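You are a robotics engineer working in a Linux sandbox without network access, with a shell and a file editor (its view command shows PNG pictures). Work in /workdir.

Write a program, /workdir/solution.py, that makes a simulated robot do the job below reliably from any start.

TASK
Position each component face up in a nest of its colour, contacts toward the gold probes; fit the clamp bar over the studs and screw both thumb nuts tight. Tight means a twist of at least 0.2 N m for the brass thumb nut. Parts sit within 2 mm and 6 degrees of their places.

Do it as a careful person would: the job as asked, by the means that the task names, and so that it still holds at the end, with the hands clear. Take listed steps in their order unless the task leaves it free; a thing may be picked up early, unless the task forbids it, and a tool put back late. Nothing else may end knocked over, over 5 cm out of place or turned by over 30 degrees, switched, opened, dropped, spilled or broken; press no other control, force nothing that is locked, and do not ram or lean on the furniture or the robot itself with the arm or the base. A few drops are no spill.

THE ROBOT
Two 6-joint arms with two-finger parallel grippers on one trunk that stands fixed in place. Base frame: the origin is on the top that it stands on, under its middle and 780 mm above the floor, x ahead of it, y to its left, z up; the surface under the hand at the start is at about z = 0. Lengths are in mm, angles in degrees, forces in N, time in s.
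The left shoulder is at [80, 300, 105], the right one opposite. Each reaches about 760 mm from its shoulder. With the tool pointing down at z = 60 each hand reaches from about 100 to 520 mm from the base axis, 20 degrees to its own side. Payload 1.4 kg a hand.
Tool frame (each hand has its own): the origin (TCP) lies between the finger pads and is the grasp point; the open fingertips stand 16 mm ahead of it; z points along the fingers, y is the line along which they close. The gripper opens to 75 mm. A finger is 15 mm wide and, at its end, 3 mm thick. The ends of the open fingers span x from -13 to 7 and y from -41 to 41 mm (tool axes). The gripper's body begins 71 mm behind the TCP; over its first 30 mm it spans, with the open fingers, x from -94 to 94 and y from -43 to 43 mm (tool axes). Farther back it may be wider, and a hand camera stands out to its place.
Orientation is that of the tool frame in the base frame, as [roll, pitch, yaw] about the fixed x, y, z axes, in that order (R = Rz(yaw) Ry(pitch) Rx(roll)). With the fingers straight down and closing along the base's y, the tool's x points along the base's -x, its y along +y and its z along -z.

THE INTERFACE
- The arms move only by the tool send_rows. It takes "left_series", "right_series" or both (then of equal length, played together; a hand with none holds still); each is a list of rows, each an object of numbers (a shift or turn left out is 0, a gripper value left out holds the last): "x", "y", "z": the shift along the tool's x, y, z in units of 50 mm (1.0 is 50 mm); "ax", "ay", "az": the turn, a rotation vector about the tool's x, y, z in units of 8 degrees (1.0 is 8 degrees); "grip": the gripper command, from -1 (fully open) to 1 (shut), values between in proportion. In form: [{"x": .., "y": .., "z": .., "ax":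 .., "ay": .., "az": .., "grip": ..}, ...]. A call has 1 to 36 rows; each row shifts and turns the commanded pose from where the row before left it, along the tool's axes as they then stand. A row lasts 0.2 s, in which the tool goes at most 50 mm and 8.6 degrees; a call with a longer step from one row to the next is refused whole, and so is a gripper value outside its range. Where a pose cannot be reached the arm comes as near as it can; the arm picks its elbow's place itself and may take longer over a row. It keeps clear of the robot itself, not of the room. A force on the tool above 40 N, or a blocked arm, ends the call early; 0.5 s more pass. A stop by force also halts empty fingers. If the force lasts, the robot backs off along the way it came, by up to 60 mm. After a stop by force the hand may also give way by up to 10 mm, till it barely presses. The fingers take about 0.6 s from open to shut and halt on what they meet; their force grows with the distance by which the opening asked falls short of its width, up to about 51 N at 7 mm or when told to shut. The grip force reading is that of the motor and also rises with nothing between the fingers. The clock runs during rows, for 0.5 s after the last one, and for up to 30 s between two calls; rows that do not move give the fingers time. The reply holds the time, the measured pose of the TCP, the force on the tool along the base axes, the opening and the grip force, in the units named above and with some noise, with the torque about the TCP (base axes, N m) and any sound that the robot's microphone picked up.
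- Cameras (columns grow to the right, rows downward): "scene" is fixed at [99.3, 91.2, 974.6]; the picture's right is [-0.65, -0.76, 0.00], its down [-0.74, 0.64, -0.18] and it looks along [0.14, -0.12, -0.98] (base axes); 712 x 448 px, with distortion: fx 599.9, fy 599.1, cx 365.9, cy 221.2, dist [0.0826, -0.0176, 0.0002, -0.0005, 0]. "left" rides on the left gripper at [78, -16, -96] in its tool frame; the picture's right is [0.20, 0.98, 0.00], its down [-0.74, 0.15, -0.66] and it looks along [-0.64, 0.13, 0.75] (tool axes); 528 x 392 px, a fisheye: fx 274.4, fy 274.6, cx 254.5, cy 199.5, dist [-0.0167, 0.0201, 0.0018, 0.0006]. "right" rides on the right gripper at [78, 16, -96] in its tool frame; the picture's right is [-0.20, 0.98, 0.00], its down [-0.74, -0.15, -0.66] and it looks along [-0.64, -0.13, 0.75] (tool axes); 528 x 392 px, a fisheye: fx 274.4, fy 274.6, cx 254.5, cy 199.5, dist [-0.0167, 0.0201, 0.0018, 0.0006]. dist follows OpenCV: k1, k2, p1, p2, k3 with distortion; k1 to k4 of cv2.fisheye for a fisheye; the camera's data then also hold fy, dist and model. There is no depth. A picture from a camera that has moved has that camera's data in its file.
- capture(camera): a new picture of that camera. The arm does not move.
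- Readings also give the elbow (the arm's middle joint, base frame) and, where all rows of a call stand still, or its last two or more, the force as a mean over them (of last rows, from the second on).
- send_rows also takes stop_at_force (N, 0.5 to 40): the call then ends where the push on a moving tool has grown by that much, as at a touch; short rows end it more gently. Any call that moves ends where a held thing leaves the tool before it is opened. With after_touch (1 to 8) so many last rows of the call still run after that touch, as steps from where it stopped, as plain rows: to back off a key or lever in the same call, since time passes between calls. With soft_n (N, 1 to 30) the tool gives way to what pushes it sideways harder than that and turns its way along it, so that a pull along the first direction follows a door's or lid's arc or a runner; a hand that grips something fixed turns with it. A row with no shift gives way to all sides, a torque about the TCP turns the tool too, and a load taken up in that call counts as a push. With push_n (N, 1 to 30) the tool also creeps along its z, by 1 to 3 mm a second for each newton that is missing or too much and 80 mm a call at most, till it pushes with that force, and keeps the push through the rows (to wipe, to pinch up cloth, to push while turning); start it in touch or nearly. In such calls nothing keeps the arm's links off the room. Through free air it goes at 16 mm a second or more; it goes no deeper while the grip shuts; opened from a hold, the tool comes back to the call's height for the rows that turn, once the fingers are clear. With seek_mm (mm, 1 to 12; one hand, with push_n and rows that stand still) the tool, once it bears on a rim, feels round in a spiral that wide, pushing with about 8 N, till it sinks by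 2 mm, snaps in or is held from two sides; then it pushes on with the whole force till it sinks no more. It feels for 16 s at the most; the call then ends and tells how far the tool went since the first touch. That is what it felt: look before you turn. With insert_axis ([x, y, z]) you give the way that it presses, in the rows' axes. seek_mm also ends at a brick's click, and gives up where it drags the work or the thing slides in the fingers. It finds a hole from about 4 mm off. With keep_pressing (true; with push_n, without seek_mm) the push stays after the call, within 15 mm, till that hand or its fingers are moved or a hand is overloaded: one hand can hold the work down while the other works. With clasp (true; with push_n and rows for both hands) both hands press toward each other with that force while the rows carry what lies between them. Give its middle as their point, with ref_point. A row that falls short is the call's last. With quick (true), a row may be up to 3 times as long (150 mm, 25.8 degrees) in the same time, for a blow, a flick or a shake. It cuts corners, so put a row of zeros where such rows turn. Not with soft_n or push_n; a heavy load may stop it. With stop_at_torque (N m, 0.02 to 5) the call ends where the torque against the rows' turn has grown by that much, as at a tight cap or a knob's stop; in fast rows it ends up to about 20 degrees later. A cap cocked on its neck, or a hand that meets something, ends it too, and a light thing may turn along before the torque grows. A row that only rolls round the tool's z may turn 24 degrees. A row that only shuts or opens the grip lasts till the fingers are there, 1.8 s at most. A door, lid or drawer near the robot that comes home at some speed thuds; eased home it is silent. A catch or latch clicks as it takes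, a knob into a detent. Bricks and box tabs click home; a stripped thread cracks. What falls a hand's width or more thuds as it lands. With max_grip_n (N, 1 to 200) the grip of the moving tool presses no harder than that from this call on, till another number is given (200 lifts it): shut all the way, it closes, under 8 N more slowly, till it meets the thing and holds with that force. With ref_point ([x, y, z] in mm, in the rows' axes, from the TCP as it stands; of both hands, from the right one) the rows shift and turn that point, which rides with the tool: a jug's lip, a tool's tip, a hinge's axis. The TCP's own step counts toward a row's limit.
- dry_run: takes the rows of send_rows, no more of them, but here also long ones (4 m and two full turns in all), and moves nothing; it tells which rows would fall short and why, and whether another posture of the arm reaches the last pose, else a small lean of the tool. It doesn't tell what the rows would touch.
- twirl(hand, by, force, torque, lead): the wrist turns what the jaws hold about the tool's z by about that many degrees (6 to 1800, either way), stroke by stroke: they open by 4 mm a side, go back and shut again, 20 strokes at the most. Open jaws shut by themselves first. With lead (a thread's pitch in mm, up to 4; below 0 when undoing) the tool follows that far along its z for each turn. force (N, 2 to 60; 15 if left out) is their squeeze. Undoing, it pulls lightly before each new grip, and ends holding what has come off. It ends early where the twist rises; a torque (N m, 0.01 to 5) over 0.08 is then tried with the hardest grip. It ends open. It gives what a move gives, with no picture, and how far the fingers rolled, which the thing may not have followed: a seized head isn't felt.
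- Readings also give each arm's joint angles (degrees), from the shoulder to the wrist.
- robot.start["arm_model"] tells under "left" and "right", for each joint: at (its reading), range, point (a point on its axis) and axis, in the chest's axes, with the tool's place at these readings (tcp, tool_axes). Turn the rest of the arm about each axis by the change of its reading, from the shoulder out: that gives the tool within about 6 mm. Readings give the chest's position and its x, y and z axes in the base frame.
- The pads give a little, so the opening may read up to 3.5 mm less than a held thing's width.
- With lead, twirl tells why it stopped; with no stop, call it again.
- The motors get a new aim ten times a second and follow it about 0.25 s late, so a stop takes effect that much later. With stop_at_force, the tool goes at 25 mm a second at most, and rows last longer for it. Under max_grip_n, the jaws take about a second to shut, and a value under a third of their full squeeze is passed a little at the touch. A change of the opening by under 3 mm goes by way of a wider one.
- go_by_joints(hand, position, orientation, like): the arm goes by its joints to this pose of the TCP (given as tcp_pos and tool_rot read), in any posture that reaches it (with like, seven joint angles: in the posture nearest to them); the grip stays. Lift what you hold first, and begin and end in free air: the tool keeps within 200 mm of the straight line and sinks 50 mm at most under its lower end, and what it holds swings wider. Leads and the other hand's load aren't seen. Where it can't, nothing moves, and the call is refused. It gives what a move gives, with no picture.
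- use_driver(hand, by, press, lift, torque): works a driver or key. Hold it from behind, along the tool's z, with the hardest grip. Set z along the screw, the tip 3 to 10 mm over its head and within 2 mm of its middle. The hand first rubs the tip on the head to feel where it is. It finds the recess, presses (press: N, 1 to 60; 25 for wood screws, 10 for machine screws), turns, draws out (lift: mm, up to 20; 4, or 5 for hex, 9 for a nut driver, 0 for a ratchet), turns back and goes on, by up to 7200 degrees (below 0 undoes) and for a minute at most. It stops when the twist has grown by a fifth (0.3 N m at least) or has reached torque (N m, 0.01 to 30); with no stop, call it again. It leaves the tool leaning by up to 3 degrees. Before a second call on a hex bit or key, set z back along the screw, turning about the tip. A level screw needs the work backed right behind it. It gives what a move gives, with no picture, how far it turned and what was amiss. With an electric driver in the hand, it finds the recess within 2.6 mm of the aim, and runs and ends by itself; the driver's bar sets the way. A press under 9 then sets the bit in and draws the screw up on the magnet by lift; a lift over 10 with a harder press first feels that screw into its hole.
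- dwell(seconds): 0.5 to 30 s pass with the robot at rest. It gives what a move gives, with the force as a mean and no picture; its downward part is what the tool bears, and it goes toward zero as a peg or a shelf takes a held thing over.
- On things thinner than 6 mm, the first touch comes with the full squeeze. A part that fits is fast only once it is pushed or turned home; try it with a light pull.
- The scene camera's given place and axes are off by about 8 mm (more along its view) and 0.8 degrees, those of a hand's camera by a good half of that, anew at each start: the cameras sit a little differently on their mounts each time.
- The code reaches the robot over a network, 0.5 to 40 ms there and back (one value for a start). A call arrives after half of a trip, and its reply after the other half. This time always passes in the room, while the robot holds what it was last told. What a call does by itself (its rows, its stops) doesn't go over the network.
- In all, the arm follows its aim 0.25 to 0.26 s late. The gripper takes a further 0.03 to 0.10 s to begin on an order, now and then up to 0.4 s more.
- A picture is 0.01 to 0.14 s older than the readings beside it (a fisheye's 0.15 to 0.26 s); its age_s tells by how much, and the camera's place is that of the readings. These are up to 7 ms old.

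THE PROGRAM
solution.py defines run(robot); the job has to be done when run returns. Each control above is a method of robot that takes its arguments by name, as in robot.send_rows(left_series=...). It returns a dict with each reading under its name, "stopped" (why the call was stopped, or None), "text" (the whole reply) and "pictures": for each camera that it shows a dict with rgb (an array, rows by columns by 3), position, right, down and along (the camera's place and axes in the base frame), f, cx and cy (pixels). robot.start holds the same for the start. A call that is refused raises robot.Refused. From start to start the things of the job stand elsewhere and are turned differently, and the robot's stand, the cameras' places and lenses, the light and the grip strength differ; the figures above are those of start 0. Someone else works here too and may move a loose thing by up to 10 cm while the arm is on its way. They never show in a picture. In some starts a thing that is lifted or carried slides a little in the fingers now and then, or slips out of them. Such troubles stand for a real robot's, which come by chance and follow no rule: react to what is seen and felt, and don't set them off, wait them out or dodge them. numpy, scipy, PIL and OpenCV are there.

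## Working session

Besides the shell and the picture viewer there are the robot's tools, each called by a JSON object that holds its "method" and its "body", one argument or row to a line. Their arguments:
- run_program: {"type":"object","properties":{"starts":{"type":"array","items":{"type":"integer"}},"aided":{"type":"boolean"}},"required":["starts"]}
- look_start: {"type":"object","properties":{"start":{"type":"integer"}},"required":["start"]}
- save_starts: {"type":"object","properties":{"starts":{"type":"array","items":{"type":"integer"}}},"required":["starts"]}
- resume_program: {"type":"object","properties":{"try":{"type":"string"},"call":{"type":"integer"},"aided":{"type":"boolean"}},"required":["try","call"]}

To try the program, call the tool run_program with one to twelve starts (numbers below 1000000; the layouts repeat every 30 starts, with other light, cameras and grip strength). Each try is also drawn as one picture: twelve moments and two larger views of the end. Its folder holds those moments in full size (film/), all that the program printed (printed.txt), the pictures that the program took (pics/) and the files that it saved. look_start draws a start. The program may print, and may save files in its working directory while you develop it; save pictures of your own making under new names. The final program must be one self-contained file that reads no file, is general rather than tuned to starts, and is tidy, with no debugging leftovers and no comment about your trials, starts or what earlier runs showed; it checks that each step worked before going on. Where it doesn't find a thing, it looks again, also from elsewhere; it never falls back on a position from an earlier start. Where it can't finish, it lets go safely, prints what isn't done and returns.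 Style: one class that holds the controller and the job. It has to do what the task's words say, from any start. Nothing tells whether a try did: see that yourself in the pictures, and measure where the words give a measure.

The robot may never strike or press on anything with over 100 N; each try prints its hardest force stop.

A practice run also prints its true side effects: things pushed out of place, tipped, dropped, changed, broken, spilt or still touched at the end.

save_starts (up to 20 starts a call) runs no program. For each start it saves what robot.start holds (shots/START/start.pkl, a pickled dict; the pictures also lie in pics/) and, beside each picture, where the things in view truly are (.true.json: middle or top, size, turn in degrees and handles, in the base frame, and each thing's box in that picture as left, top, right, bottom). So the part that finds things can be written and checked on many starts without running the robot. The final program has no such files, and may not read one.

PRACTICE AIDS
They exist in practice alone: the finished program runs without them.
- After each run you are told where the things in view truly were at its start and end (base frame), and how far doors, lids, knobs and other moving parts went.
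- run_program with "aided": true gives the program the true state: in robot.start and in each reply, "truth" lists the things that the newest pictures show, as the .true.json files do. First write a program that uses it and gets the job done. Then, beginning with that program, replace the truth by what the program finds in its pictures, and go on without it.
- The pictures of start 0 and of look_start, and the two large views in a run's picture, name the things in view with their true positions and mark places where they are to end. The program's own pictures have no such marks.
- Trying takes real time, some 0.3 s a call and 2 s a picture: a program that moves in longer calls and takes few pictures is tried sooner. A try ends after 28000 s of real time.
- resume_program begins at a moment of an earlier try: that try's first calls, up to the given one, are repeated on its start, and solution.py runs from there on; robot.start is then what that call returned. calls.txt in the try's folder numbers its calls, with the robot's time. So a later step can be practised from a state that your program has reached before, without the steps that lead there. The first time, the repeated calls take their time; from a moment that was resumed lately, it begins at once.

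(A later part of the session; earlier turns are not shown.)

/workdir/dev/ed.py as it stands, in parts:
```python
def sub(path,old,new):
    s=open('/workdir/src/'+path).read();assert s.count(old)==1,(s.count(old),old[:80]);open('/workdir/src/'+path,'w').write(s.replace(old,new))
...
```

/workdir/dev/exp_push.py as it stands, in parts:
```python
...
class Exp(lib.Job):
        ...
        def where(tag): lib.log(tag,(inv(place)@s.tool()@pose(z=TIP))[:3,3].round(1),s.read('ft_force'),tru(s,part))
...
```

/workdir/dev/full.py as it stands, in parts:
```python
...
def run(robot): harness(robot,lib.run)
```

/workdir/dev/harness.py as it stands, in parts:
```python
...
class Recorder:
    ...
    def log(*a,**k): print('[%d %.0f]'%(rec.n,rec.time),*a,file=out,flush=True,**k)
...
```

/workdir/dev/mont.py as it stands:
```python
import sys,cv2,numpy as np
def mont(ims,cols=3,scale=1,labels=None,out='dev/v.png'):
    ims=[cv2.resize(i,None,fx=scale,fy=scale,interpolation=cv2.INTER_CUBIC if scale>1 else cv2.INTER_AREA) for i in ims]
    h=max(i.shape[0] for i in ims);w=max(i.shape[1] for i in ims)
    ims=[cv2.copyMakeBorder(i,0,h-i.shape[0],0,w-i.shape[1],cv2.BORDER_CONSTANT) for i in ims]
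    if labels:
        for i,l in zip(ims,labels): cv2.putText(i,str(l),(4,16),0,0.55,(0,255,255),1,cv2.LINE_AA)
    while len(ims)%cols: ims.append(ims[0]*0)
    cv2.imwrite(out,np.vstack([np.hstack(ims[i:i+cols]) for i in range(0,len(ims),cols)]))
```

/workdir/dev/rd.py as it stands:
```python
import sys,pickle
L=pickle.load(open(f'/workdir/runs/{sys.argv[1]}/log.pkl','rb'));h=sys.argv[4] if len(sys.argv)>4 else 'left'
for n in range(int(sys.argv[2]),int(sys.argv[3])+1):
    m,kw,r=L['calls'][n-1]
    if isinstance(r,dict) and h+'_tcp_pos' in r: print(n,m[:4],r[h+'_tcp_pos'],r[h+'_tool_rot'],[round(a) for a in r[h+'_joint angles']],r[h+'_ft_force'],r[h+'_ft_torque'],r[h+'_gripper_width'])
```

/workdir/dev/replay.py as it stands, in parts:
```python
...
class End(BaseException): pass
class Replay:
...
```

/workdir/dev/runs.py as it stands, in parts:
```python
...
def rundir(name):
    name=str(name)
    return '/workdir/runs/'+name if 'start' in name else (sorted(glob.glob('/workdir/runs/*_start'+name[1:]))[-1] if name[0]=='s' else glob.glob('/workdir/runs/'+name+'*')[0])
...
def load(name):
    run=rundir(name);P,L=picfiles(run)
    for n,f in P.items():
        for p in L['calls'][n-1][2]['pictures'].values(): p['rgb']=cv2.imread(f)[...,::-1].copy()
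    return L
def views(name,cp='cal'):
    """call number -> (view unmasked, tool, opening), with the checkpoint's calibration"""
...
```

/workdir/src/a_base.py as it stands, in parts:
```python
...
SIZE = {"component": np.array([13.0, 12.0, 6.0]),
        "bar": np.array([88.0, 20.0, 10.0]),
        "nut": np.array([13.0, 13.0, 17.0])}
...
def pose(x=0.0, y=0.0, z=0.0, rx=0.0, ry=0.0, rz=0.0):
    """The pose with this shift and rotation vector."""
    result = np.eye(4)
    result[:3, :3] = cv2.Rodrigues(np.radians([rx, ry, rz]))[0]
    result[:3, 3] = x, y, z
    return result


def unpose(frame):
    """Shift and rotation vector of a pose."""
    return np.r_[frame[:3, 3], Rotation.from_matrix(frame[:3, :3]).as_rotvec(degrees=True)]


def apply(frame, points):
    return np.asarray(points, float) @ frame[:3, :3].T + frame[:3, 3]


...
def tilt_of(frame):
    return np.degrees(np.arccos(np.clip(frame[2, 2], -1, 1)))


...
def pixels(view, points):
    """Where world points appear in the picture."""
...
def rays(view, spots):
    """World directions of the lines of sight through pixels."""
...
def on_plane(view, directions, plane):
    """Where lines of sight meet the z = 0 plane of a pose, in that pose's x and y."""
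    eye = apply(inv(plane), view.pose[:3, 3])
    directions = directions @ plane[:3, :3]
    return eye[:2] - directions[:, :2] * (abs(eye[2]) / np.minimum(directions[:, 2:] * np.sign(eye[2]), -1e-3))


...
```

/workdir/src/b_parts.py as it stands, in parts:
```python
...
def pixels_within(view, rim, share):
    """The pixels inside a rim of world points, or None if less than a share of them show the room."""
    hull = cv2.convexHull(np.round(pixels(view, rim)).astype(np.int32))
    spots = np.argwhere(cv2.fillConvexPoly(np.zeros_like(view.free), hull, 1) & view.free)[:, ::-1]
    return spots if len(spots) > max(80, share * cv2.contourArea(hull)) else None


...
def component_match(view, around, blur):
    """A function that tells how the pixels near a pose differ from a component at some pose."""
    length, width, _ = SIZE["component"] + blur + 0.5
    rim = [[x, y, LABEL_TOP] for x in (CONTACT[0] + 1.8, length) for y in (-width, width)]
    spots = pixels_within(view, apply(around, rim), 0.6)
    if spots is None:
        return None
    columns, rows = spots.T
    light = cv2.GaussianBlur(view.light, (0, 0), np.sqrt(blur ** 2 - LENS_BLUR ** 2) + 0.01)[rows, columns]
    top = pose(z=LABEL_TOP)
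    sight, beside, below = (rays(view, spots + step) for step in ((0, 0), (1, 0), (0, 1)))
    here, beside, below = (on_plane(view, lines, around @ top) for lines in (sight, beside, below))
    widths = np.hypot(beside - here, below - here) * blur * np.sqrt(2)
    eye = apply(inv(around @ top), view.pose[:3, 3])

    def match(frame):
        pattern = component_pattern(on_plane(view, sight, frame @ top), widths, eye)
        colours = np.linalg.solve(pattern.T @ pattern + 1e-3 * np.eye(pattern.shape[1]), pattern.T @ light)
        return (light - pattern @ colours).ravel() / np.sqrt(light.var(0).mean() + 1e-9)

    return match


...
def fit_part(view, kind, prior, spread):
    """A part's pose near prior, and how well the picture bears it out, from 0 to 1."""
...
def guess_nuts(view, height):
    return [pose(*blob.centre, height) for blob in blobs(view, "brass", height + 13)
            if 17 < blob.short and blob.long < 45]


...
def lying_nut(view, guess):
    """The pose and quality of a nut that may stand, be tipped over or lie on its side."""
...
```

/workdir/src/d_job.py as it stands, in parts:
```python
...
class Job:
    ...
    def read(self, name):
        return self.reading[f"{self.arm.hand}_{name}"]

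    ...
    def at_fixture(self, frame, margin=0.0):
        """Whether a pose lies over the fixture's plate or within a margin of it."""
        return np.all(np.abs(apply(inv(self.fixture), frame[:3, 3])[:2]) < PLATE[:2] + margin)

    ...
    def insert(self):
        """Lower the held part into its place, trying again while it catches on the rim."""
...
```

View /workdir/dev/v.png

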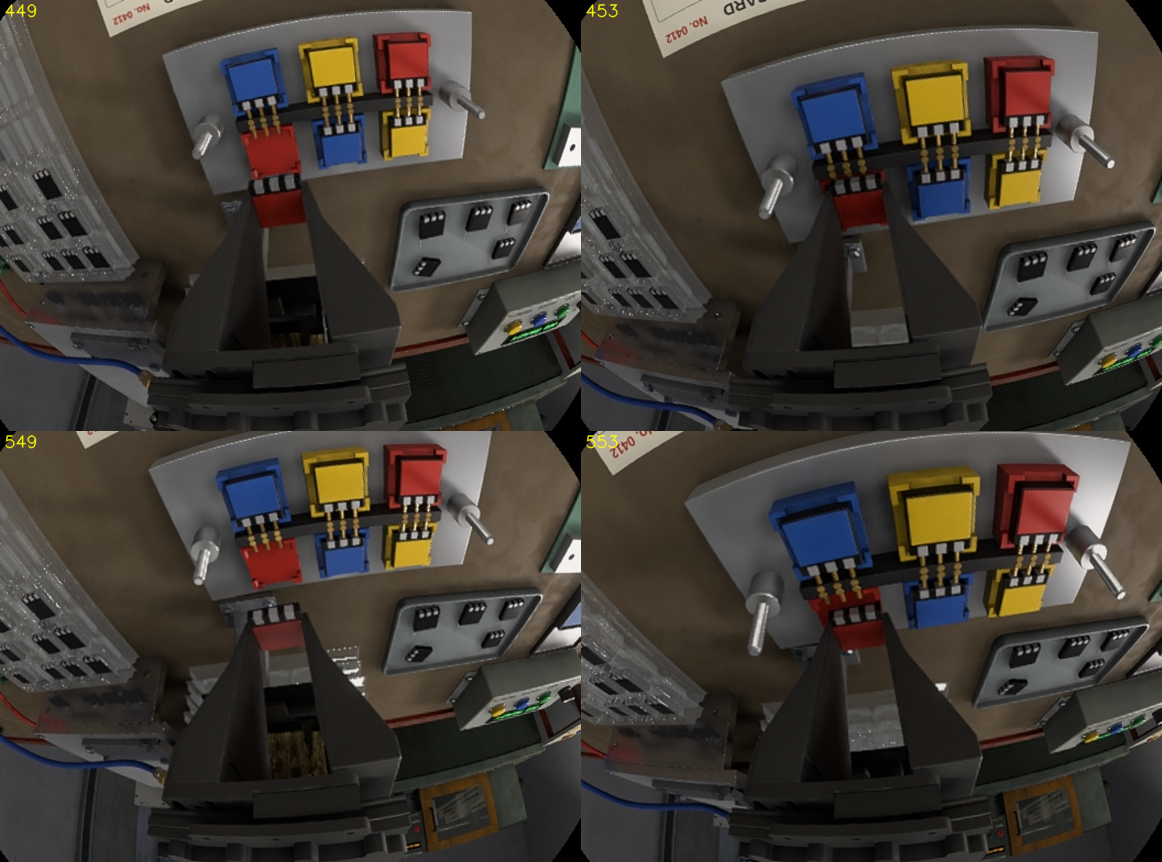

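```bash
cd /workdir && cat > dev/tr.py <<'E'
import sys,pickle
sys.path.insert(0,'/workdir/dev')
from runs import *
L=pickle.load(open(rundir(sys.argv[1])+'/log.pkl','rb'))
lo,hi=int(sys.argv[2]),int(sys.argv[3]);last=None
for i,(n,kw,r) in enumerate(L['calls']):
    if lo<=i+1<=hi and isinstance(r,dict) and r.get('truth'):
        s=[(x['centre'],x.get('yaw'),x.get('tilt')) for x in r['truth'] if any(w in x['name'] for w in sys.argv[4:])]
        if s!=last: print(i+1,s)
        last=s
E
python3 dev/tr.py 034_start34 540 565 "red comp"; python3 dev/tr.py 034_start34 660 680 "red comp"; cat dev/replay.py dev/runs.py dev/lib.py; cat dev/drops.py; dev/sm 034_start38 034_start39 034_start45 034_start48
```

```text
540 [([321.0, -61.0, 29.0], 92.0, 0), ([214.0, -57.0, 3.0], 61.0, 0)]
545 [([321.0, -61.0, 29.0], 92.0, 0), ([214.0, -58.0, 73.0], 61.0, 1)]
546 [([321.0, -61.0, 29.0], 92.0, 0), ([214.0, -58.0, 73.0], 61.0, 0)]
547 [([321.0, -61.0, 29.0], 92.0, 0), ([368.0, -142.0, 78.0], -87.0, 0)]
548 [([321.0, -61.0, 29.0], 92.0, 0), ([368.0, -143.0, 78.0], -87.0, 0)]
550 [([321.0, -61.0, 29.0], 92.0, 0), ([375.0, -139.0, 41.0], -87.0, 1)]
551 [([321.0, -61.0, 29.0], 92.0, 0), ([374.0, -140.0, 32.0], -87.0, 0)]
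552 [([321.0, -61.0, 29.0], 92.0, 0), ([374.0, -140.0, 32.0], -87.0, 1)]
554 [([321.0, -61.0, 29.0], 92.0, 0), ([375.0, -140.0, 75.0], -88.0, 0)]
555 [([321.0, -61.0, 29.0], 92.0, 0), ([217.0, -216.0, 112.0], -65.0, 14)]
556 [([321.0, -61.0, 29.0], 92.0, 0), ([99.0, -480.0, 109.0], -164.0, 15)]
559 [([321.0, -61.0, 29.0], 92.0, 0), ([163.0, -153.0, 110.0], -39.0, 15)]
560 [([321.0, -61.0, 29.0], 92.0, 0), ([142.0, -102.0, 76.0], 0.0, 0)]
563 [([321.0, -61.0, 29.0], 92.0, 0), ([143.0, -102.0, 13.0], 1.0, 1)]
564 [([321.0, -61.0, 29.0], 92.0, 0), ([142.0, -103.0, 3.0], 1.0, 0)]
660 [([321.0, -61.0, 29.0], 92.0, 0), ([215.0, -58.0, 3.0], 60.0, 0)]
662 [([321.0, -61.0, 29.0], 92.0, 0), ([215.0, -57.0, 3.0], 60.0, 0)]
663 [([321.0, -61.0, 29.0], 92.0, 0), ([216.0, -57.0, 73.0], 60.0, 1)]
664 [([321.0, -61.0, 29.0], 92.0, 0), ([367.0, -142.0, 78.0], -87.0, 0)]
667 [([321.0, -61.0, 29.0], 92.0, 0), ([375.0, -139.0, 41.0], -87.0, 1)]
668 [([321.0, -61.0, 29.0], 92.0, 0), ([373.0, -140.0, 32.0], -88.0, 1)]
671 [([321.0, -61.0, 29.0], 92.0, 0), ([373.0, -140.0, 75.0], -88.0, 0)]
672 [([321.0, -61.0, 29.0], 92.0, 0), ([216.0, -216.0, 108.0], -65.0, 14)]
673 [([321.0, -61.0, 29.0], 92.0, 0), ([100.0, -478.0, 109.0], -164.0, 15)]
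676 [([321.0, -61.0, 29.0], 92.0, 0), ([165.0, -154.0, 110.0], -40.0, 14)]
677 [([321.0, -61.0, 29.0], 92.0, 0), ([144.0, -103.0, 78.0], 0.0, 0)]
680 [([321.0, -61.0, 29.0], 92.0, 0), ([144.0, -103.0, 15.0], 0.0, 1)]
import sys
sys.path.insert(0,'/workdir/dev')
import lib,runs,copy,pickle
from lib import *
class End(BaseException): pass
class Replay:
    class Refused(Exception): pass
    def __init__(s,name):
        L=runs.load(name);s.start=L['start'];s.calls=L['calls'];s.n=0
    def __getattr__(s,name):
        def f(**kw):
            if s.n>=len(s.calls): raise End('end')
            m,k,r=s.calls[s.n]
            if m!=name: raise End(f'diverged at {s.n}: {m} vs {name}')
            s.n+=1
            if isinstance(r,tuple): raise s.Refused(r[1])
            return r
        return f
def replay(name,verbose=False):
    r=Replay(name);lib.log=(lambda *a,**k:print(r.n,*a)) if verbose else (lambda *a,**k:None);lib.mark=lambda *a:None
    j=Job(r)
    try: j.run()
    except End as e: print(name,e)
    return j
if __name__=='__main__':
    orig=Job.seen_fixture
    for name in sys.argv[1:]:
        out=[]
        def hook(self,view):
            v=view
            if self.held: v=masked(view,[apply(self.tool()@self.held.in_hand,corners(SIZE[self.held.kind]))])
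            out.append(dict(run=name,n=self.robot.n,lens=v.lens,pose=v.pose,free=v.free,balance=self.arm.balance,fixture=self.fixture,colours=self.colours,
                 loaded=[np.sort(apply(p.place,corners(SIZE[p.kind])),0)[[0,-1]] for p in self.fitted],held=self.held and self.held.kind))
            return orig(self,view)
        Job.seen_fixture=hook
        replay(name);print(name,len(out));pickle.dump(out,open(f'/tmp/fx_{name}.pkl','wb'))
import glob,pickle,cv2,os
def rundir(name):
    name=str(name)
    return '/workdir/runs/'+name if 'start' in name else (sorted(glob.glob('/workdir/runs/*_start'+name[1:]))[-1] if name[0]=='s' else glob.glob('/workdir/runs/'+name+'*')[0])
def picfiles(run):
    fs=sorted([f for f in glob.glob(run+'/pics/*.png') if not os.path.basename(f).startswith('000_')],key=lambda f:int(os.path.basename(f).split('_')[0]))
    L=pickle.load(open(run+'/log.pkl','rb'))
    ns=[i+1 for i,c in enumerate(L['calls']) if c[0]=='capture']
    return dict(zip(ns,fs[len(fs)-len(ns):])),L
def load(name):
    run=rundir(name);P,L=picfiles(run)
    for n,f in P.items():
        for p in L['calls'][n-1][2]['pictures'].values(): p['rgb']=cv2.imread(f)[...,::-1].copy()
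    return L
def views(name,cp='cal'):
    """call number -> (view unmasked, tool, opening), with the checkpoint's calibration"""
    import lib
    from harness import restore
    lib.log=lambda *a,**k:None
    L=load(name);j=restore(None,rundir(name)+f'/cp_{cp}.pkl');out={};r=L['start']
    for i,(m,kw,rep) in enumerate(L['calls']):
        if isinstance(rep,dict) and 'left_tcp_pos' in rep: r=rep
        if m=='capture' and kw['camera']!='scene':
            j.arm=[a for a in j.arms if a.hand==kw['camera']][0];j.reading=r;t=j.tool()
            v=lib.make_view(rep['pictures'][kw['camera']],t@j.arm.mount,j.arm.balance);w=j.read('gripper_width')
            out[i+1]=lib.Record(raw=v,view=lib.masked(v,[lib.apply(t,s) for s in lib.finger_solids(w)],2),tool=t,width=w,reading=r,arm=j.arm)
    return j,out
import glob as _g, pickle, json, time, sys, os
for _f in sorted(_g.glob('/workdir/src/[a-z]_*.py')):
    exec(compile(open(_f).read(), _f, 'exec'))
np.set_printoptions(precision=2,suppress=True,linewidth=200)
def truth(job,part=None):
    part=part or job.held;T=[t for t in job.reading.get('truth',[]) if part.name in t['name']]
    at=(job.fixture@part.place)[:2,3]
    T=[t for t in T if norm(t['centre'][:2]-at)<28]
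    return 'T'+' '.join('%d/%d'%(t['centre'][2],t['tilt']) for t in T)
import sys
sys.path.insert(0,'/workdir/dev')
from harness import *
import random
def dropper(chance,most,only_components=False):
    "practice hook: lets go of the held part now and then, in free air"
    class Dropper(lib.Job):
        count={}
        def play(s,poses,stride=30.0,opening=None,**options):
            p=s.held
            if p and opening is None and not getattr(s,'busy',False) and stride>5 and len(poses)!=14:
                z=[(lib.true_pose(lib.posture(s.arm,f),s.arm.errors)@p.in_hand)[2,3] for f in (s.arm.command,poses[-1])]
                if min(z)>30 and s.count.get(p.kind,0)<most[p.kind] and random.random()<chance[p.kind]*(2.5 if len(poses)>2 else 1):
                    s.count[p.kind]=s.count.get(p.kind,0)+1;s.busy=True
                    k=random.randrange(len(poses)//2,len(poses));way=[s.arm.command]+list(poses)
                    super().play(way[1:k+1]+[lib.between(way[k],way[k+1],random.random())],stride)
                    lib.log('DROP',p.name,lib.unpose(lib.inv(s.fixture)@s.tool()@p.in_hand)[:3].round())
                    s.jaws(2*lib.SIZE[p.kind][1]+6);s.jaws(0.0);s.busy=False
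                    lib.log('  fell',[(t['centre'],t['tilt']) for t in s.reading.get('truth',[]) if p.name in t['name']])
                    return False
            return super().play(poses,stride,opening,**options)
        def steps(s):
            return super().steps()[:7 if only_components else None]
    return lambda robot:Dropper(robot).run()
== 034_start38

5 FIT red |l 0 0 0 0 34 0.06|A|J|
81 FIT blue |S|l 180 0 0 0 20 0.05|96 !! it is no longer where it was seen|
100 FIT blue |l 180 0 0 0 27 0.0|S|A|S|
154 FIT blue |S|l 0 0 0 0 20 0.01|A|
203 FIT yellow |l 0 0 0 0 32 0.08|S|A|J|
258 FIT yellow |l 270 0 0 0 29 0.02|spot 220 165|l 180 0 0 0 35 0.03|A|S|
338 FIT red |l 270 0 0 0 33 0.01|spot 310 -45|S|r 0 0 0 0 28 0.02|A|S|
451 FIT clamp bar|l 0 0 0 0 3 0.21|S|A|
493 FIT thumb nut|l 300 0 0 0 34 0.08|S|A|650 STOP 12 (left hand): the torque grew by the amount asked|twist [0.0 0.07 0.21 0.26 0.29 0.32 0.35 0.21 0.26 0.36 0.46 0.46]|
664 FIT thumb nut|l 180 23 0 0 21 0.2|S|S|691 !! there is no room to put it down|spot 175 135|
703 FIT thumb nut|l 180 0 0 0 32 0.0|S|A|849 STOP 11 (right hand): the torque grew by the amount asked|twist [0.0 0.13 0.24 0.29 0.28 0.35 0.42 0.43]|S|real 1827 cpu 108|
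== 034_start39

5 FIT red |l 270 30 0 0 27 0.18|spot 130 -90|S|l 180 0 0 0 30 0.0|A|J|
115 FIT yellow |S|l 180 0 0 0 35 0.04|A|
167 FIT yellow |r 0 0 0 0 11 0.08|S|A|S|
244 FIT blue |r 0 0 0 0 7 0.2|S|A|S|
295 FIT blue |l 0 -15 0 0 11 0.13|S|313 !! it is no longer where it was seen|
317 FIT blue |l 180 0 0 0 30 0.01|A|S|
367 FIT red |l 0 0 0 0 30 0.03|A|S|S|
422 FIT clamp bar|S|l 180 0 0 0 35 0.41|S|A|
462 FIT thumb nut|l 180 0 0 0 18 0.15|S|A|S|S|616 STOP 11 (left hand): the torque grew by the amount asked|twist [0.0 0.11 0.18 0.23 0.2 0.25 0.28 0.35 0.39 0.39 0.46 0.49]|
630 FIT thumb nut|S|l 210 0 0 0 29 0.05|S|A|776 STOP 11 (right hand): the torque grew by the amount asked|twist [0.0 0.12 0.17 0.21 0.27 0.27 0.27 0.39 0.37 0.47 0.44]|real 1670 cpu 66|
== 034_start45

5 FIT red |l 180 0 0 0 31 0.13|S|A|S|
81 FIT yellow |l 0 0 0 0 32 0.02|A|J|
135 FIT yellow |l 180 0 0 0 27 0.28|A|
183 FIT blue |r 0 0 0 0 13 0.06|S|S|225 !! it is no longer where it was seen|
229 FIT blue |l 270 -23 0 -13 23 0.1|240 !! it is no longer where it was seen|
243 FIT blue |r 180 0 0 0 20 0.02|261 !! the hand did not get to it|S|
266 FIT blue |r 0 0 0 0 11 0.03|S|A|
316 FIT blue |S|l 180 0 0 0 28 0.47|A|J|S|
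372 FIT red |S|l 0 0 0 0 33 0.07|A|399 !! it has shifted in the fingers|spot 235 210|S|
413 FIT red |S|l 0 -15 0 0 33 0.0|S|A|S|S|
472 FIT clamp bar|l 0 0 0 0 17 0.24|S|A|
514 FIT thumb nut|l 300 0 0 0 32 0.0|A|J|666 STOP 12 (left hand): the torque grew by the amount asked|twist [0.0 0.12 0.22 0.24 0.26 0.39 0.43 0.4 0.49 0.47]|S|
679 FIT thumb nut|l 240 0 0 0 29 0.04|S|A|S|825 STOP 13 (right hand): the torque grew by the amount asked|twist [0.0 0.1 0.18 0.24 0.28 0.33 0.42 0.44]|S|real 1756 cpu 82|
== 034_start48

5 FIT red |S|l 180 0 0 0 31 0.02|A|J|
84 FIT yellow |S|l 0 0 0 0 30 0.04|A|
134 FIT yellow |l 270 0 0 0 28 0.03|S|spot 145 75|r 0 0 0 0 18 0.0|S|S|A|S|
239 FIT blue |l 0 0 0 0 30 0.14|S|A|J|S|
297 FIT blue |l 90 -15 0 0 32 0.04|spot 145 15|l 180 0 0 0 28 0.03|S|A|J|
376 FIT red |S|l 0 -23 -18 -13 34 0.19|S|S|spot 190 -45|l 0 0 0 0 21 0.06|S|A|S|
461 FIT clamp bar|l 0 0 0 0 28 0.39|S|S|A|
503 FIT thumb nut|l 330 0 0 0 26 0.12|S|A|S|657 STOP 11 (left hand): the torque grew by the amount asked|twist [0.0 0.14 0.19 0.16 0.28 0.31 0.42 0.51]|
667 FIT thumb nut|S|l 30 0 0 0 28 0.09|S|A|S|S|1009 STOP 4 (left hand): the torque grew by the amount asked|twist [0.0 0.19 0.21 0.25 0.31 0.5 0.32 0.43 0.43]|S|real 1974 cpu 106|
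```

```bash
cd /workdir && cat > dev/t40.py <<'E'
import sys
sys.path.insert(0,'/workdir/dev')
from replay import *
name=sys.argv[1];want=set(map(int,sys.argv[2:]))
out=[]
orig=lib.fit_part
state={}
def hook(view,kind,prior,spread):
    r=orig(view,kind,prior,spread)
    n=state['r'].n
    if n in want: out.append(dict(n=n,view=view,kind=kind,prior=prior,spread=spread,found=r[0],q=r[1]))
    if n>max(want): raise End('done')
    return r
lib.fit_part=hook
r=Replay(name);state['r']=r;lib.log=lambda *a,**k:None;lib.mark=lambda *a:None
try: Job(r).run()
except End as e: print(e)
pickle.dump(out,open(f'/tmp/fits_{name}.pkl','wb'))
for o in out: print(o['n'],unpose(inv(out[0]['prior'])@o['found']) if 0 else unpose(inv(o['prior'])@o['found']),round(o['q'],3))
E
python3 dev/t40.py 034_start34 549 553; python3 dev/tr.py 034_start45 385 402 "red comp"; W=200 dev/lg 034_start45 183 266 "cand\|settle\|bins\|SYNC\|scene \| cal"; W=200 dev/lg 034_start45 385 400 "cand\|settle\|bins\|SYNC\|scene \| cal"; python3 dev/tr.py 034_start45 183 266 "blue comp" | cut -c1-150
```

```text
seating a red component: something is in the way of the hand
seating a red component: the hand did not get to it
seating a red component: it has shifted in the fingers
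done
549 [ 1.04 -0.02 -1.13 -0.06 -0.55 -0.54] 0.915
553 [ 1.08 -0.03 -0.81  0.01 -0.47  0.14] 0.406
553 [ 3.08 -1.12 -4.66 -0.67  1.66 -0.79] 0.0
553 [ 4.43 -0.87 -3.67  0.08  0.75  0.99] 0.0
553 [11.97 -2.02 -7.57 -0.3   0.83  0.05] 0.429
553 [ 8.73 -2.07 -9.08 -1.05  4.36 -1.37] 0.45
553 [ 7.87 -1.72 -8.03 -0.91  4.1  -0.86] 0.45
553 [ 6.71 -1.46 -6.93 -0.99  4.22 -1.19] 0.45
553 [1.33 0.27 1.02 1.29 1.17 1.24] 0.422
553 [ 1.08  0.02  1.19  0.15 -0.49  0.35] 0.408
553 [ 0.66 -0.13  0.73  0.51  0.92 -0.87] 0.474
553 [-2.43  0.21  0.97  1.21  1.17  1.22] 0.422
553 [-2.92 -0.14  0.7   0.68  1.57 -0.62] 0.446
553 [-2.58 -0.38 -0.2   0.04  1.98 -1.22] 0.731
553 [ 1.06  1.07  0.4  -0.38  0.92  1.89] 0.0
553 [ 1.35  0.9   0.32 -0.64  1.42  2.11] 0.0
553 [ 0.95  0.94  0.77 -0.22  1.37  2.55] 0.0
385 [([212.0, 138.0, 7.0], -66.0, 0), ([263.0, 24.0, 29.0], 90.0, 0)]
391 [([212.0, 138.0, 8.0], -66.0, 1), ([263.0, 24.0, 29.0], 90.0, 0)]
392 [([211.0, 138.0, 78.0], -66.0, 1), ([263.0, 24.0, 29.0], 90.0, 0)]
393 [([308.0, -59.0, 81.0], -90.0, 2), ([263.0, 24.0, 29.0], 90.0, 0)]
396 [([309.0, -59.0, 43.0], -90.0, 1), ([263.0, 24.0, 29.0], 90.0, 0)]
397 [([308.0, -59.0, 31.0], -90.0, 1), ([263.0, 24.0, 29.0], 90.0, 0)]
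400 [([309.0, -60.0, 78.0], -90.0, 2), ([263.0, 24.0, 29.0], 90.0, 0)]
401 [([181.0, 152.0, 117.0], -140.0, 0), ([263.0, 24.0, 29.0], 90.0, 0)]
402 [([119.0, 482.0, 115.0], -16.0, 1), ([263.0, 24.0, 29.0], 90.0, 0)]
[183 187]    fixture [-0.25 -0.78  0.47 -0.09  0.06  0.13] 0.99 195
[183 187]   check yellow component [ 0.14 -0.26  0.44  0.92  0.02 -0.7 ] 0.92 T29/0
[183 187] CHECKPOINT s183
[183 187] FIT blue component
[187 192]   lookout [392.39  31.4    3.38] left
[189 192]   plan [('r', 0, 0, 0, 0, 13, 0.06, (17, 0.39), 16, 27), ('l', 180, 0, 0, 0, 14, 0.14, (35, 0.58), 20, 24), ('r', 180, 0, 0, 0, 8, 0.14, (35, 0.58), 20, 12), ('l', 90, 0, 0, 0, 21, 0.06, (17
[189 192]   chosen ('r', 0, 0, 0, 0, 13, 0.06, (17, 0.39), 16, 27)
[218 229] mount [ 71.34  11.32 -86.75 -29.7  -35.95  97.14] 0.9692307692307692
[218 229] errors right 8 [-7.62  2.97  0.14 -0.04 -0.02  0.03  0.78 -0.22 -0.3  -1.89  2.79 -0.69  0.    0.02  0.12  0.14  0.23  0.02  0.02  0.2   0.43 -0.35  0.01 -0.02] [0.7  0.89 0.74 0.26 0.2  0.2
[222 239]   pick 1 [390.87  32.09  -2.18   0.91   2.93 156.86] 0.92
[225 242]   pick 7 [392.45  31.65  -1.96   1.09  -0.62 155.42] 0.0
[225 242] TROUBLE seating a blue component it is no longer where it was seen
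[229 252] FIT blue component
[233 259]   lookout [391.57  31.59   0.02] left
[235 259]   plan [('l', 270, -23, 0, 0, 26, 0.34, (8, 0.17), None, -45), ('l', 270, -30, 0, 0, 25, 0.33, (6, 0.12), None, -47), ('r', 270, -23, 0, 0, 12, 0.34, (8, 0.17), None, -53), ('l', 90, 15, 0, 
[235 259]   plan [('l', 270, -23, 0, -13, 23, 0.1, (8, 0.22), None, -15), ('l', 90, 12, 0, 13, 24, 0.18, (4, 0.18), None, -23), ('r', 270, -23, 0, -13, 12, 0.1, (8, 0.22), None, -24), ('l', 90, 23, 0,
[236 259]   chosen ('l', 270, -23, 0, -13, 23, 0.1, (8, 0.22), None, -15)
[240 267]   pick 7 [368.59 -55.74   0.35  16.85  27.66 139.74] 0.0
[240 267] TROUBLE seating a blue component it is no longer where it was seen
[243 274] FIT blue component
[247 281]   lookout [367.27 -54.36   1.64] right
[249 281]   plan [('r', 180, 0, 0, 0, 20, 0.02, (14, 0.09), 20, 41), ('r', 0, 0, 0, 0, 11, 0.05, (5, 0.02), 13, 36), ('r', 270, 0, 0, 0, 17, 0.04, (6, 0.11), None, 15), ('r', 180, -15, 0, 0, 28, 0.04,
[250 281]   chosen ('r', 180, 0, 0, 0, 20, 0.02, (14, 0.09), 20, 41)
[254 288]   pick 1 [372.21 -53.74  -2.27  -1.78   0.55 151.12] 0.98
[257 290]   pick 1 [372.54 -53.54  -2.83  -0.88   0.93 150.85] 0.98
[260 293]   pick 1 [372.42 -53.05  -2.64  -0.11   0.7  151.02] 0.98
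[261 294] TROUBLE seating a blue component the hand did not get to it
[266 303] FIT blue component
[386 433]   pick 1 [209.83 140.49   0.9    0.29  -1.19  23.94] 0.95
[389 435]   pick 1 [209.33 140.69   0.77   1.02  -0.98  24.18] 0.93
[391 438]   width 23.2 22.8
[395 443]    in hand [-0.79  0.01  1.71  0.52  0.13 -0.6 ] 0.904 0.904 23.2
[395 443]    fixture [-0.95 -0.11  0.05  0.06 -0.   -0.06] 1.0 198
[395 443]   AIM 0
[399 448]    in hand [-1.59 -0.14  1.76 -0.16  1.32 -0.62] 0.698 0.7 23.2
[399 448] TROUBLE seating a red component it has shifted in the fingers
183 [([277.0, 276.0, 7.0], 7.0, 0), ([392.0, 32.0, 3.0], 66.0, 0)]
223 [([277.0, 276.0, 7.0], 7.0, 0), ([373.0, -53.0, 3.0], 61.0, 0)]
```

```bash
cd /workdir && python3 dev/t40.py 034_start45 395 399 | head -8; python3 dev/rd.py 034_start45 254 263 right; cat > dev/t41.py <<'E'
import sys
sys.path.insert(0,'/workdir/dev')
from lib import *
from mont import mont
ims=[];names=[]
for name in sys.argv[1:]:
    out=pickle.load(open(f'/tmp/fits_{name}.pkl','rb'));done=set()
    for o in out:
        if o['n'] in done: continue
        done.add(o['n']);v=o['view']
        c=pixels(v,apply(o['found'],[0,0,6])).round().astype(int);k=7
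        x0,y0=c-[45,35]
        im=cv2.resize((np.clip(v.rgb,0,1)**0.7*255).astype(np.uint8)[y0:y0+70,x0:x0+90,::-1],None,fx=k,fy=k,interpolation=cv2.INTER_NEAREST)
        for fr,col in ((o['prior'],(255,255,0)),(o['found'],(0,255,0))):
            for q in ([[LABEL[0],-LABEL[2]],[LABEL[1],-LABEL[2]],[LABEL[1],LABEL[2]],[LABEL[0],LABEL[2]]],):
                p=(pixels(v,apply(fr,np.c_[q,[LABEL_TOP]*4]))-[x0,y0]+0.5)*k
                cv2.polylines(im,[p.round().astype(np.int32)],True,col,1)
        length,width,_=SIZE['component']+LENS_BLUR+.5
        p=(pixels(v,apply(o['found'],[[CONTACT[0]+1.8,-width,LABEL_TOP],[length,-width,LABEL_TOP],[length,width,LABEL_TOP],[CONTACT[0]+1.8,width,LABEL_TOP]]))-[x0,y0]+0.5)*k
        cv2.polylines(im,[p.round().astype(np.int32)],True,(255,0,255),1)
        ims.append(im);names.append(f"{o['n']} {o['q']:.2f}")
mont(ims,2,1,names,'/workdir/dev/v.png')
E
python3 dev/t41.py 034_start34 034_start45
```

```text
seating a blue component: it is no longer where it was seen
seating a blue component: it is no longer where it was seen
seating a blue component: the hand did not get to it
seating a red component: it has shifted in the fingers
done
395 [-0.79  0.01  1.71  0.52  0.13 -0.6 ] 0.904
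399 [-0.93  0.01  0.96  0.13  0.84 -0.28] 0.698
399 [ 3.99 -0.06 -3.67  0.8   0.97 -0.43] 0.0
255 send [372.3, -56.4, 46.5] [-179.8, -3.2, 149.4] [31, 35, 0, 77, 70, 87, 62] [0.2, 0.8, 0.6] [-0.06, 0.04, -0.01] 37.0
256 dwel [372.3, -56.4, 46.5] [-179.8, -3.2, 149.3] [31, 35, 0, 77, 70, 87, 62] [-0.2, 0.4, 1.3] [-0.01, -0.02, 0.0] 37.0
258 send [372.9, -55.8, 28.5] [-179.6, -3.2, 149.3] [31, 36, 0, 80, 66, 87, 62] [1.0, 1.3, 3.7] [-0.29, -0.28, -0.06] 37.0
259 dwel [372.9, -55.8, 28.5] [-179.6, -3.2, 149.3] [31, 36, 0, 80, 66, 87, 62] [-0.4, 1.1, 3.2] [-0.27, -0.21, 0.01] 37.0
261 send [373.1, -55.8, 28.0] [-179.6, -3.1, 149.4] [31, 36, 0, 80, 66, 87, 62] [1.8, 3.1, 8.5] [-0.57, -0.55, -0.14] 37.0
262 send [372.7, -56.4, 88.7] [-179.2, -3.3, 149.4] [31, 35, 0, 68, 80, 88, 62] [-0.2, -0.6, -0.5] [0.02, -0.01, 0.01] 37.0
263 go_b [372.7, -56.1, 88.8] [-179.3, -3.2, 149.4] [31, 35, 0, 68, 80, 88, 62] [0.7, 0.7, 0.9] [0.01, 0.01, 0.02] 37.0
```

View /workdir/dev/v.png

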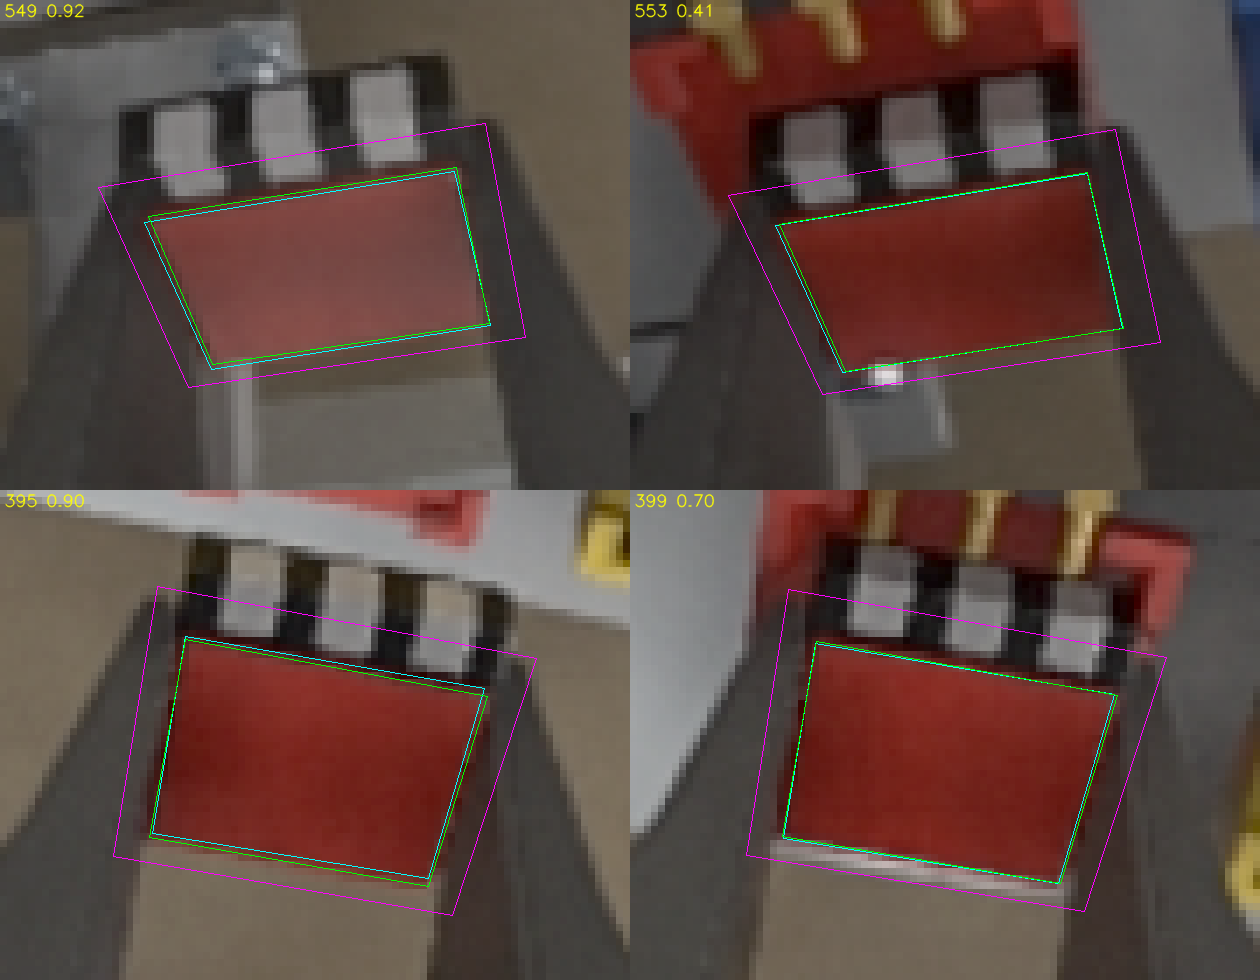

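```bash
cd /workdir && cat > dev/slips.py <<'E'
import glob,pickle,os
import numpy as np
for d in sorted(glob.glob('/workdir/runs/0[1-9]*')):
    if not os.path.exists(d+'/log.pkl'): continue
    try: L=pickle.load(open(d+'/log.pkl','rb'))
    except Exception: continue
    sim='DROP' in open(d+'/out.txt').read() if os.path.exists(d+'/out.txt') else False
    out=[];tilts={}
    for i,(n,kw,r) in enumerate(L['calls']):
        if not isinstance(r,dict): continue
        if r.get('stopped') and 'left the tool' in r['stopped']:
            p=next(c[2] for c in L['calls'][i-1::-1] if isinstance(c[2],dict) and 'left_gripper_width' in c[2])
            h='left' if 'left hand' in r['stopped'] else 'right'
            out.append((i+1,p[h+'_gripper_width']))
        for x in r.get('truth') or []:
            if ('component' in x['name'] or 'nut' in x['name'] or 'bar' in x['name']) and x.get('tilt',0)>35 and x['centre'][2]<45:
                tilts.setdefault(x['name'][-4:],[]).append(x['tilt'])
    print(os.path.basename(d),len(L['calls']),'SIM' if sim else '',out,{k:sorted({int(t) for t in v if v.count(t)>4}) for k,v in tilts.items()})
E
python3 dev/slips.py; cat dev/comp.py | head -50
```

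```text
010_start0 66  [] {}
011_start0 252  [] {}
012_start0 16  [] {}
013_start2 64  [] {' nut': [45]}
013_start6 64  [] {' nut': [48]}
014_start0 0  [] {}
015_start0 31  [] {}
016_start0 93  [] {}
017_start0 41  [] {}
018_start3 636  [] {}
018_start4 516  [] {}
018_start6 554  [] {' nut': [48]}
019_start6 199  [] {}
020_start6 124  [] {}
021_start6 175  [] {}
022_start3 653  [] {}
022_start4 550  [(76, 23.2)] {}
022_start6 800  [] {' nut': [45, 47, 48]}
023_start0 1292  [] {}
023_start10 845  [] {}
023_start15 957  [] {}
023_start18 883  [] {}
023_start2 619  [(472, 24.5)] {' nut': [45]}
023_start7 489  [] {}
024_start10 733 SIM [] {}
024_start15 536 SIM [] {}
024_start18 654 SIM [] {}
024_start7 264  [] {}
025_start0 369  [] {}
025_start15 697  [] {}
025_start18 418  [] {}
026_start15 1085  [(81, 30.7), (103, 30.7), (252, 30.7), (282, 30.7), (305, 30.7), (368, 31.4), (583, 30.7)] {}
026_start18 1041  [] {}
027_start15 185  [] {}
027_start18 184  [] {}
028_start15 356  [] {}
028_start18 356  [] {}
029_start7 174  [] {}
030_start0 701  [] {}
030_start1 770  [] {' nut': [180]}
030_start4 867  [(471, 39.5)] {' nut': [45]}
030_start7 307  [] {}
030_start8 776  [] {}
030_start9 720  [] {}
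031_start1 809  [(263, 23.1)] {}
031_start10 1054  [] {' nut': []}
031_start3 787  [] {}
031_start5 868  [] {}
031_start6 826  [] {' nut': [48]}
031_start7 877  [] {}
033_start11 855  [] {}
033_start13 815  [] {}
033_start14 757  [] {}
033_start16 758  [] {}
033_start17 898  [] {}
033_start19 821  [] {}
034_start32 823  [(652, 24.8)] {' nut': [45, 180]}
034_start34 732  [] {}
034_start38 864  [] {}
034_start39 793  [] {}
034_start45 840  [] {}
034_start48 1025  [] {}
import sys
sys.path.insert(0,'/workdir/dev')
from harness import *
class Exp(lib.Job):
    def steps(s): return super().steps()[:7]
def run(robot): harness(robot,lambda r:Exp(r).run())
```

```bash
cd /workdir && cat > dev/t42.py <<'E'
# residual statistics of all component fits
import sys,inspect
sys.path.insert(0,'/workdir/dev')
from replay import *
orig=lib.fit_part
def parts(view,frame):
    blur=LENS_BLUR
    length, width, _ = SIZE["component"] + blur + 0.5
    rim = [[x, y, LABEL_TOP] for x in (CONTACT[0] + 1.8, length) for y in (-width, width)]
    spots = pixels_within(view, apply(frame, rim), 0.6)
    if spots is None: return None
    m=component_match(view,frame,blur)
    return on_plane(view,rays(view,spots),frame@pose(z=LABEL_TOP)).astype(np.float16),m(frame).reshape(-1,3).astype(np.float16)
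for name in sys.argv[1:]:
    out=[];r=Replay(name)
    def hook(view,kind,prior,spread):
        res=orig(view,kind,prior,spread)
        if kind=='component' and view.on_hand and res[1]>0.3:
            who=sys._getframe(1).f_code.co_name
            p=parts(view,res[0])
            if p: out.append(dict(run=name,n=r.n,who=who,found=res[0],q=res[1],xy=p[0],res=p[1]))
        return res
    lib.fit_part=hook
    lib.log=lambda *a,**k:None;lib.mark=lambda *a:None
    class J(Job):
        def steps(s): return super().steps()[:7]
    try: J(r).run()
    except End as e: pass
    pickle.dump(out,open(f'/tmp/res_{name}.pkl','wb'));print(name,len(out))
E
(python3 dev/t42.py 034_start32 034_start34 034_start38 | grep 034 &  python3 dev/t42.py 034_start39 034_start45 034_start48 | grep 034; wait)
cat > dev/t43.py <<'E'
import glob,pickle,numpy as np
np.set_printoptions(precision=2,suppress=True,linewidth=200)
D=[o for f in glob.glob('/tmp/res_*.pkl') for o in pickle.load(open(f,'rb'))]
def variants(o):
    r=o['res'].astype(float);x,y=o['xy'].astype(float).T
    out=(x>12.1)|(abs(y)>12)
    return [1-np.mean(r**2),1-np.mean(np.minimum(r**2,np.where(out,0.25,1e9)[:,None])),1-np.mean(np.minimum(r**2,np.where(out,0.5,1e9)[:,None])),1-np.mean(np.minimum(r**2,1))]
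for who in ('watch','track','shows_in_place','locate'):
    V=np.array([variants(o) for o in D if o['who']==who]);print(who,len(V))
    if who=='locate':
        print(V[np.argsort(V[:,0])][(np.sort(V[:,0])>0.55)&(np.sort(V[:,0])<0.9)].T)
    else: print(V[np.argsort(V[:,0])][:16].T)
E
python3 dev/t43.py
```

```text
034_start39 85
034_start45 118
034_start48 112
034_start32 88
034_start34 174
034_start38 118
watch 208
[[0.4  0.41 0.69 0.79 0.82 0.84 0.85 0.85 0.85 0.87 0.87 0.87 0.87 0.87 0.88 0.88]
 [0.96 0.96 0.93 0.79 0.88 0.84 0.87 0.92 0.88 0.93 0.87 0.92 0.98 0.91 0.94 0.88]
 [0.95 0.95 0.91 0.79 0.88 0.84 0.87 0.91 0.87 0.92 0.87 0.91 0.97 0.91 0.94 0.88]
 [0.94 0.94 0.89 0.9  0.92 0.92 0.92 0.9  0.93 0.91 0.91 0.94 0.95 0.96 0.93 0.92]]
track 169
[[0.68 0.8  0.81 0.83 0.87 0.88 0.89 0.9  0.91 0.92 0.92 0.92 0.92 0.93 0.93 0.93]
 [0.71 0.81 0.81 0.86 0.89 0.88 0.9  0.9  0.91 0.92 0.92 0.92 0.92 0.93 0.93 0.93]
 [0.71 0.81 0.81 0.86 0.88 0.88 0.9  0.9  0.91 0.92 0.92 0.92 0.92 0.93 0.93 0.93]
 [0.86 0.89 0.92 0.88 0.91 0.91 0.9  0.93 0.94 0.93 0.94 0.93 0.94 0.95 0.94 0.94]]
shows_in_place 65
[[0.88 0.9  0.9  0.9  0.9  0.91 0.91 0.91 0.91 0.91 0.91 0.91 0.91 0.91 0.92 0.92]
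 [0.9  0.92 0.93 0.92 0.93 0.91 0.93 0.92 0.94 0.94 0.94 0.91 0.93 0.92 0.93 0.92]
 [0.89 0.92 0.92 0.91 0.92 0.91 0.92 0.91 0.93 0.93 0.93 0.91 0.93 0.92 0.93 0.92]
 [0.9  0.92 0.91 0.91 0.92 0.93 0.92 0.92 0.92 0.93 0.92 0.92 0.94 0.93 0.94 0.94]]
locate 207
[[0.55 0.58 0.58 0.58 0.59 0.6  0.6  0.6  0.61 0.62 0.63 0.67 0.68 0.68 0.69 0.7  0.7  0.71 0.71 0.72 0.74 0.74 0.74 0.75 0.75 0.75 0.76 0.76 0.77 0.78 0.79 0.8  0.8  0.8  0.81 0.82 0.83 0.84 0.84
  0.84 0.85 0.85 0.85 0.86 0.86 0.87 0.88 0.88]
 [0.66 0.75 0.82 0.75 0.81 0.81 0.82 0.7  0.82 0.74 0.66 0.85 0.72 0.82 0.77 0.74 0.77 0.72 0.81 0.75 0.8  0.76 0.8  0.76 0.84 0.8  0.84 0.85 0.78 0.81 0.85 0.83 0.81 0.82 0.84 0.83 0.86 0.85 0.84
  0.86 0.88 0.85 0.88 0.86 0.87 0.87 0.88 0.89]
 [0.64 0.74 0.78 0.74 0.78 0.78 0.79 0.68 0.79 0.72 0.65 0.82 0.72 0.8  0.76 0.73 0.76 0.72 0.79 0.74 0.78 0.76 0.79 0.75 0.82 0.79 0.84 0.84 0.78 0.8  0.84 0.83 0.8  0.82 0.83 0.82 0.85 0.84 0.84
  0.85 0.87 0.85 0.88 0.86 0.86 0.87 0.88 0.89]
 [0.79 0.85 0.78 0.86 0.78 0.79 0.79 0.79 0.81 0.84 0.78 0.82 0.82 0.84 0.8  0.78 0.85 0.83 0.82 0.79 0.85 0.82 0.86 0.81 0.83 0.82 0.87 0.87 0.83 0.86 0.86 0.87 0.89 0.86 0.84 0.89 0.89 0.87 0.93
  0.89 0.88 0.92 0.89 0.89 0.89 0.91 0.93 0.9 ]]
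```

```bash
cd /workdir/dev && cp -r ../src src_v9 && cat ed.py && cat > e40.py <<'E'
from ed import *
sub(B,'''    """A function that tells how the pixels near a pose differ from a component at some pose."""
    length, width, _''','''    """A function that tells how the pixels near a pose differ from a component at some pose.

    Glints and edges in what lies beyond the component count only up to a limit.
    """
    length, width, _''')
sub(B,'''    eye = apply(inv(around @ top), view.pose[:3, 3])

    def match''','''    eye = apply(inv(around @ top), view.pose[:3, 3])
    limit = np.where(np.abs(here).max(1, keepdims=True) > SIZE["component"][1], blur ** 2 / 2, np.inf)

    def match''')
sub(B,'''        return (light - pattern @ colours).ravel() / np.sqrt(light.var(0).mean() + 1e-9)
''','''        return np.clip((light - pattern @ colours) / np.sqrt(light.var(0).mean() + 1e-9), -limit, limit).ravel()
''')
E
python3 e40.py; cat > t44.py <<'E'
import sys
sys.path.insert(0,'/workdir/dev')
import runs
from lib import *
name=sys.argv[1];j,V=runs.views(name)
for n in map(int,sys.argv[2:]):
    n=min(V,key=lambda k:abs(k-n));v=V[n].view
    for g in guess_nuts(v,2.0):
        if norm((g-v.pose)[:2,3])>200 or j.at_fixture(g): continue
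        up=fit_part(v,'nut',g,[5,5,2,.1,.1,.1]);dn=fit_part(v,'nut',g@pose(z=17,ry=180),[5,5,2,.1,.1,.1])
        f,q=lying_nut(v,g)
        print(n,'up',up[0][:3,3],round(up[1],3),'down',dn[0][:3,3],round(dn[1],3),'now',round(tilt_of(f)),round(q,3))
E
python3 t44.py 034_start32 627 642 645 648 680 695 701 711 736 751 757 772 793 807 813 414; python3 tr.py 030_start1 480 770 nut | grep 180 | head -3; grep -n "lookout" ../runs/030_start1/out.txt | tail -12
```

```text
def sub(path,old,new):
    s=open('/workdir/src/'+path).read();assert s.count(old)==1,(s.count(old),old[:80]);open('/workdir/src/'+path,'w').write(s.replace(old,new))
def swap(path,start,end,new):
    "replace from the text start up to (not including) the text end"
    s=open('/workdir/src/'+path).read();assert s.count(start)==1,(s.count(start),start)
    a=s.index(start);b=s.index(end,a) if end else len(s);open('/workdir/src/'+path,'w').write(s[:a]+new+s[b:])
A,B,C,D='a_base.py','b_parts.py','c_arm.py','d_job.py'
627 up [225.82 503.66  -3.89] 0.966 down [225.95 503.92  18.44] 0.881 now 0 0.966
642 up [222.73 503.17  -5.44] 0.944 down [222.75 503.14  17.53] 0.857 now 0 0.944
645 up [224.25 501.22  -0.38] 0.954 down [224.17 501.33  22.23] 0.832 now 0 0.954
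648 up [225.37 500.02   0.33] 0.965 down [225.29 500.13  23.02] 0.841 now 0 0.965
680 up [256.58 533.38 -11.37] 0.841 down [256.43 533.11  11.95] 0.918 now 16 0.914
695 up [253.32 527.83  -8.96] 0.922 down [253.48 527.95  14.15] 0.917 now 0 0.922
701 up [253.75 526.59  -7.06] 0.798 down [254.26 527.13  15.63] 0.799 now 27 0.857
711 up [256.68 532.74 -10.3 ] 0.837 down [256.51 532.5   12.9 ] 0.921 now 75 0.917
736 up [256.32 531.87  -9.07] 0.85 down [256.24 531.72  13.95] 0.926 now 17 0.917
751 up [257.21 529.67  -9.68] 0.896 down [257.13 529.76  12.97] 0.948 now 19 0.958
757 up [252.45 530.69  -2.13] 0.858 down [255.19 530.12  17.28] 0.954 now 96 0.898
772 up [264.12 544.28 -11.34] 0.839 down [264.   544.16  11.63] 0.924 now 21 0.929
793 up [264.31 543.07  -9.46] 0.829 down [264.07 542.71  13.8 ] 0.918 now 20 0.925
807 up [264.85 540.12 -10.59] 0.873 down [264.76 540.21  12.06] 0.937 now 24 0.946
813 up [261.75 539.68  -3.19] 0.872 down [262.51 539.51  18.39] 0.958 now 45 0.92
414 up [271.11 249.77  -0.88] 0.826 down [272.52 249.89  18.89] 0.821 now 46 0.97
480 [([151.0, 68.0, 9.0], -137.0, 180), ([302.0, 148.0, 13.0], 74.0, 0)]
493 [([152.0, 67.0, 9.0], -137.0, 180), ([302.0, 148.0, 13.0], 74.0, 0)]
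494 [([152.0, 67.0, 87.0], -137.0, 180), ([302.0, 148.0, 13.0], 74.0, 0)]
292:[332 359]   lookout [400.28 178.3    1.79] left
320:[364 390]   lookout [410.97  31.06   1.72] left
373:[427 454]   lookout [299.11 -38.12  49.83] left
392:[467 488]   lookout [169.9   39.97   2.4 ] left
408:[504 522]   lookout [250.38 119.55   4.29] left
424:[541 552]   lookout [249.78 180.19   5.19] left
440:[577 587]   lookout [390.59 120.32   3.08] left
469:[635 654]   lookout [ 389.85 -102.7     4.91] right
481:[664 681]   lookout [ 406.98 -107.64    6.11] right
492:[687 698]   lookout [401.22 -97.93  14.12] right
506:[720 725]   lookout [ 403.48 -102.18    3.44] right
519:[750 751]   lookout [ 408.11 -107.97    8.31] right
```

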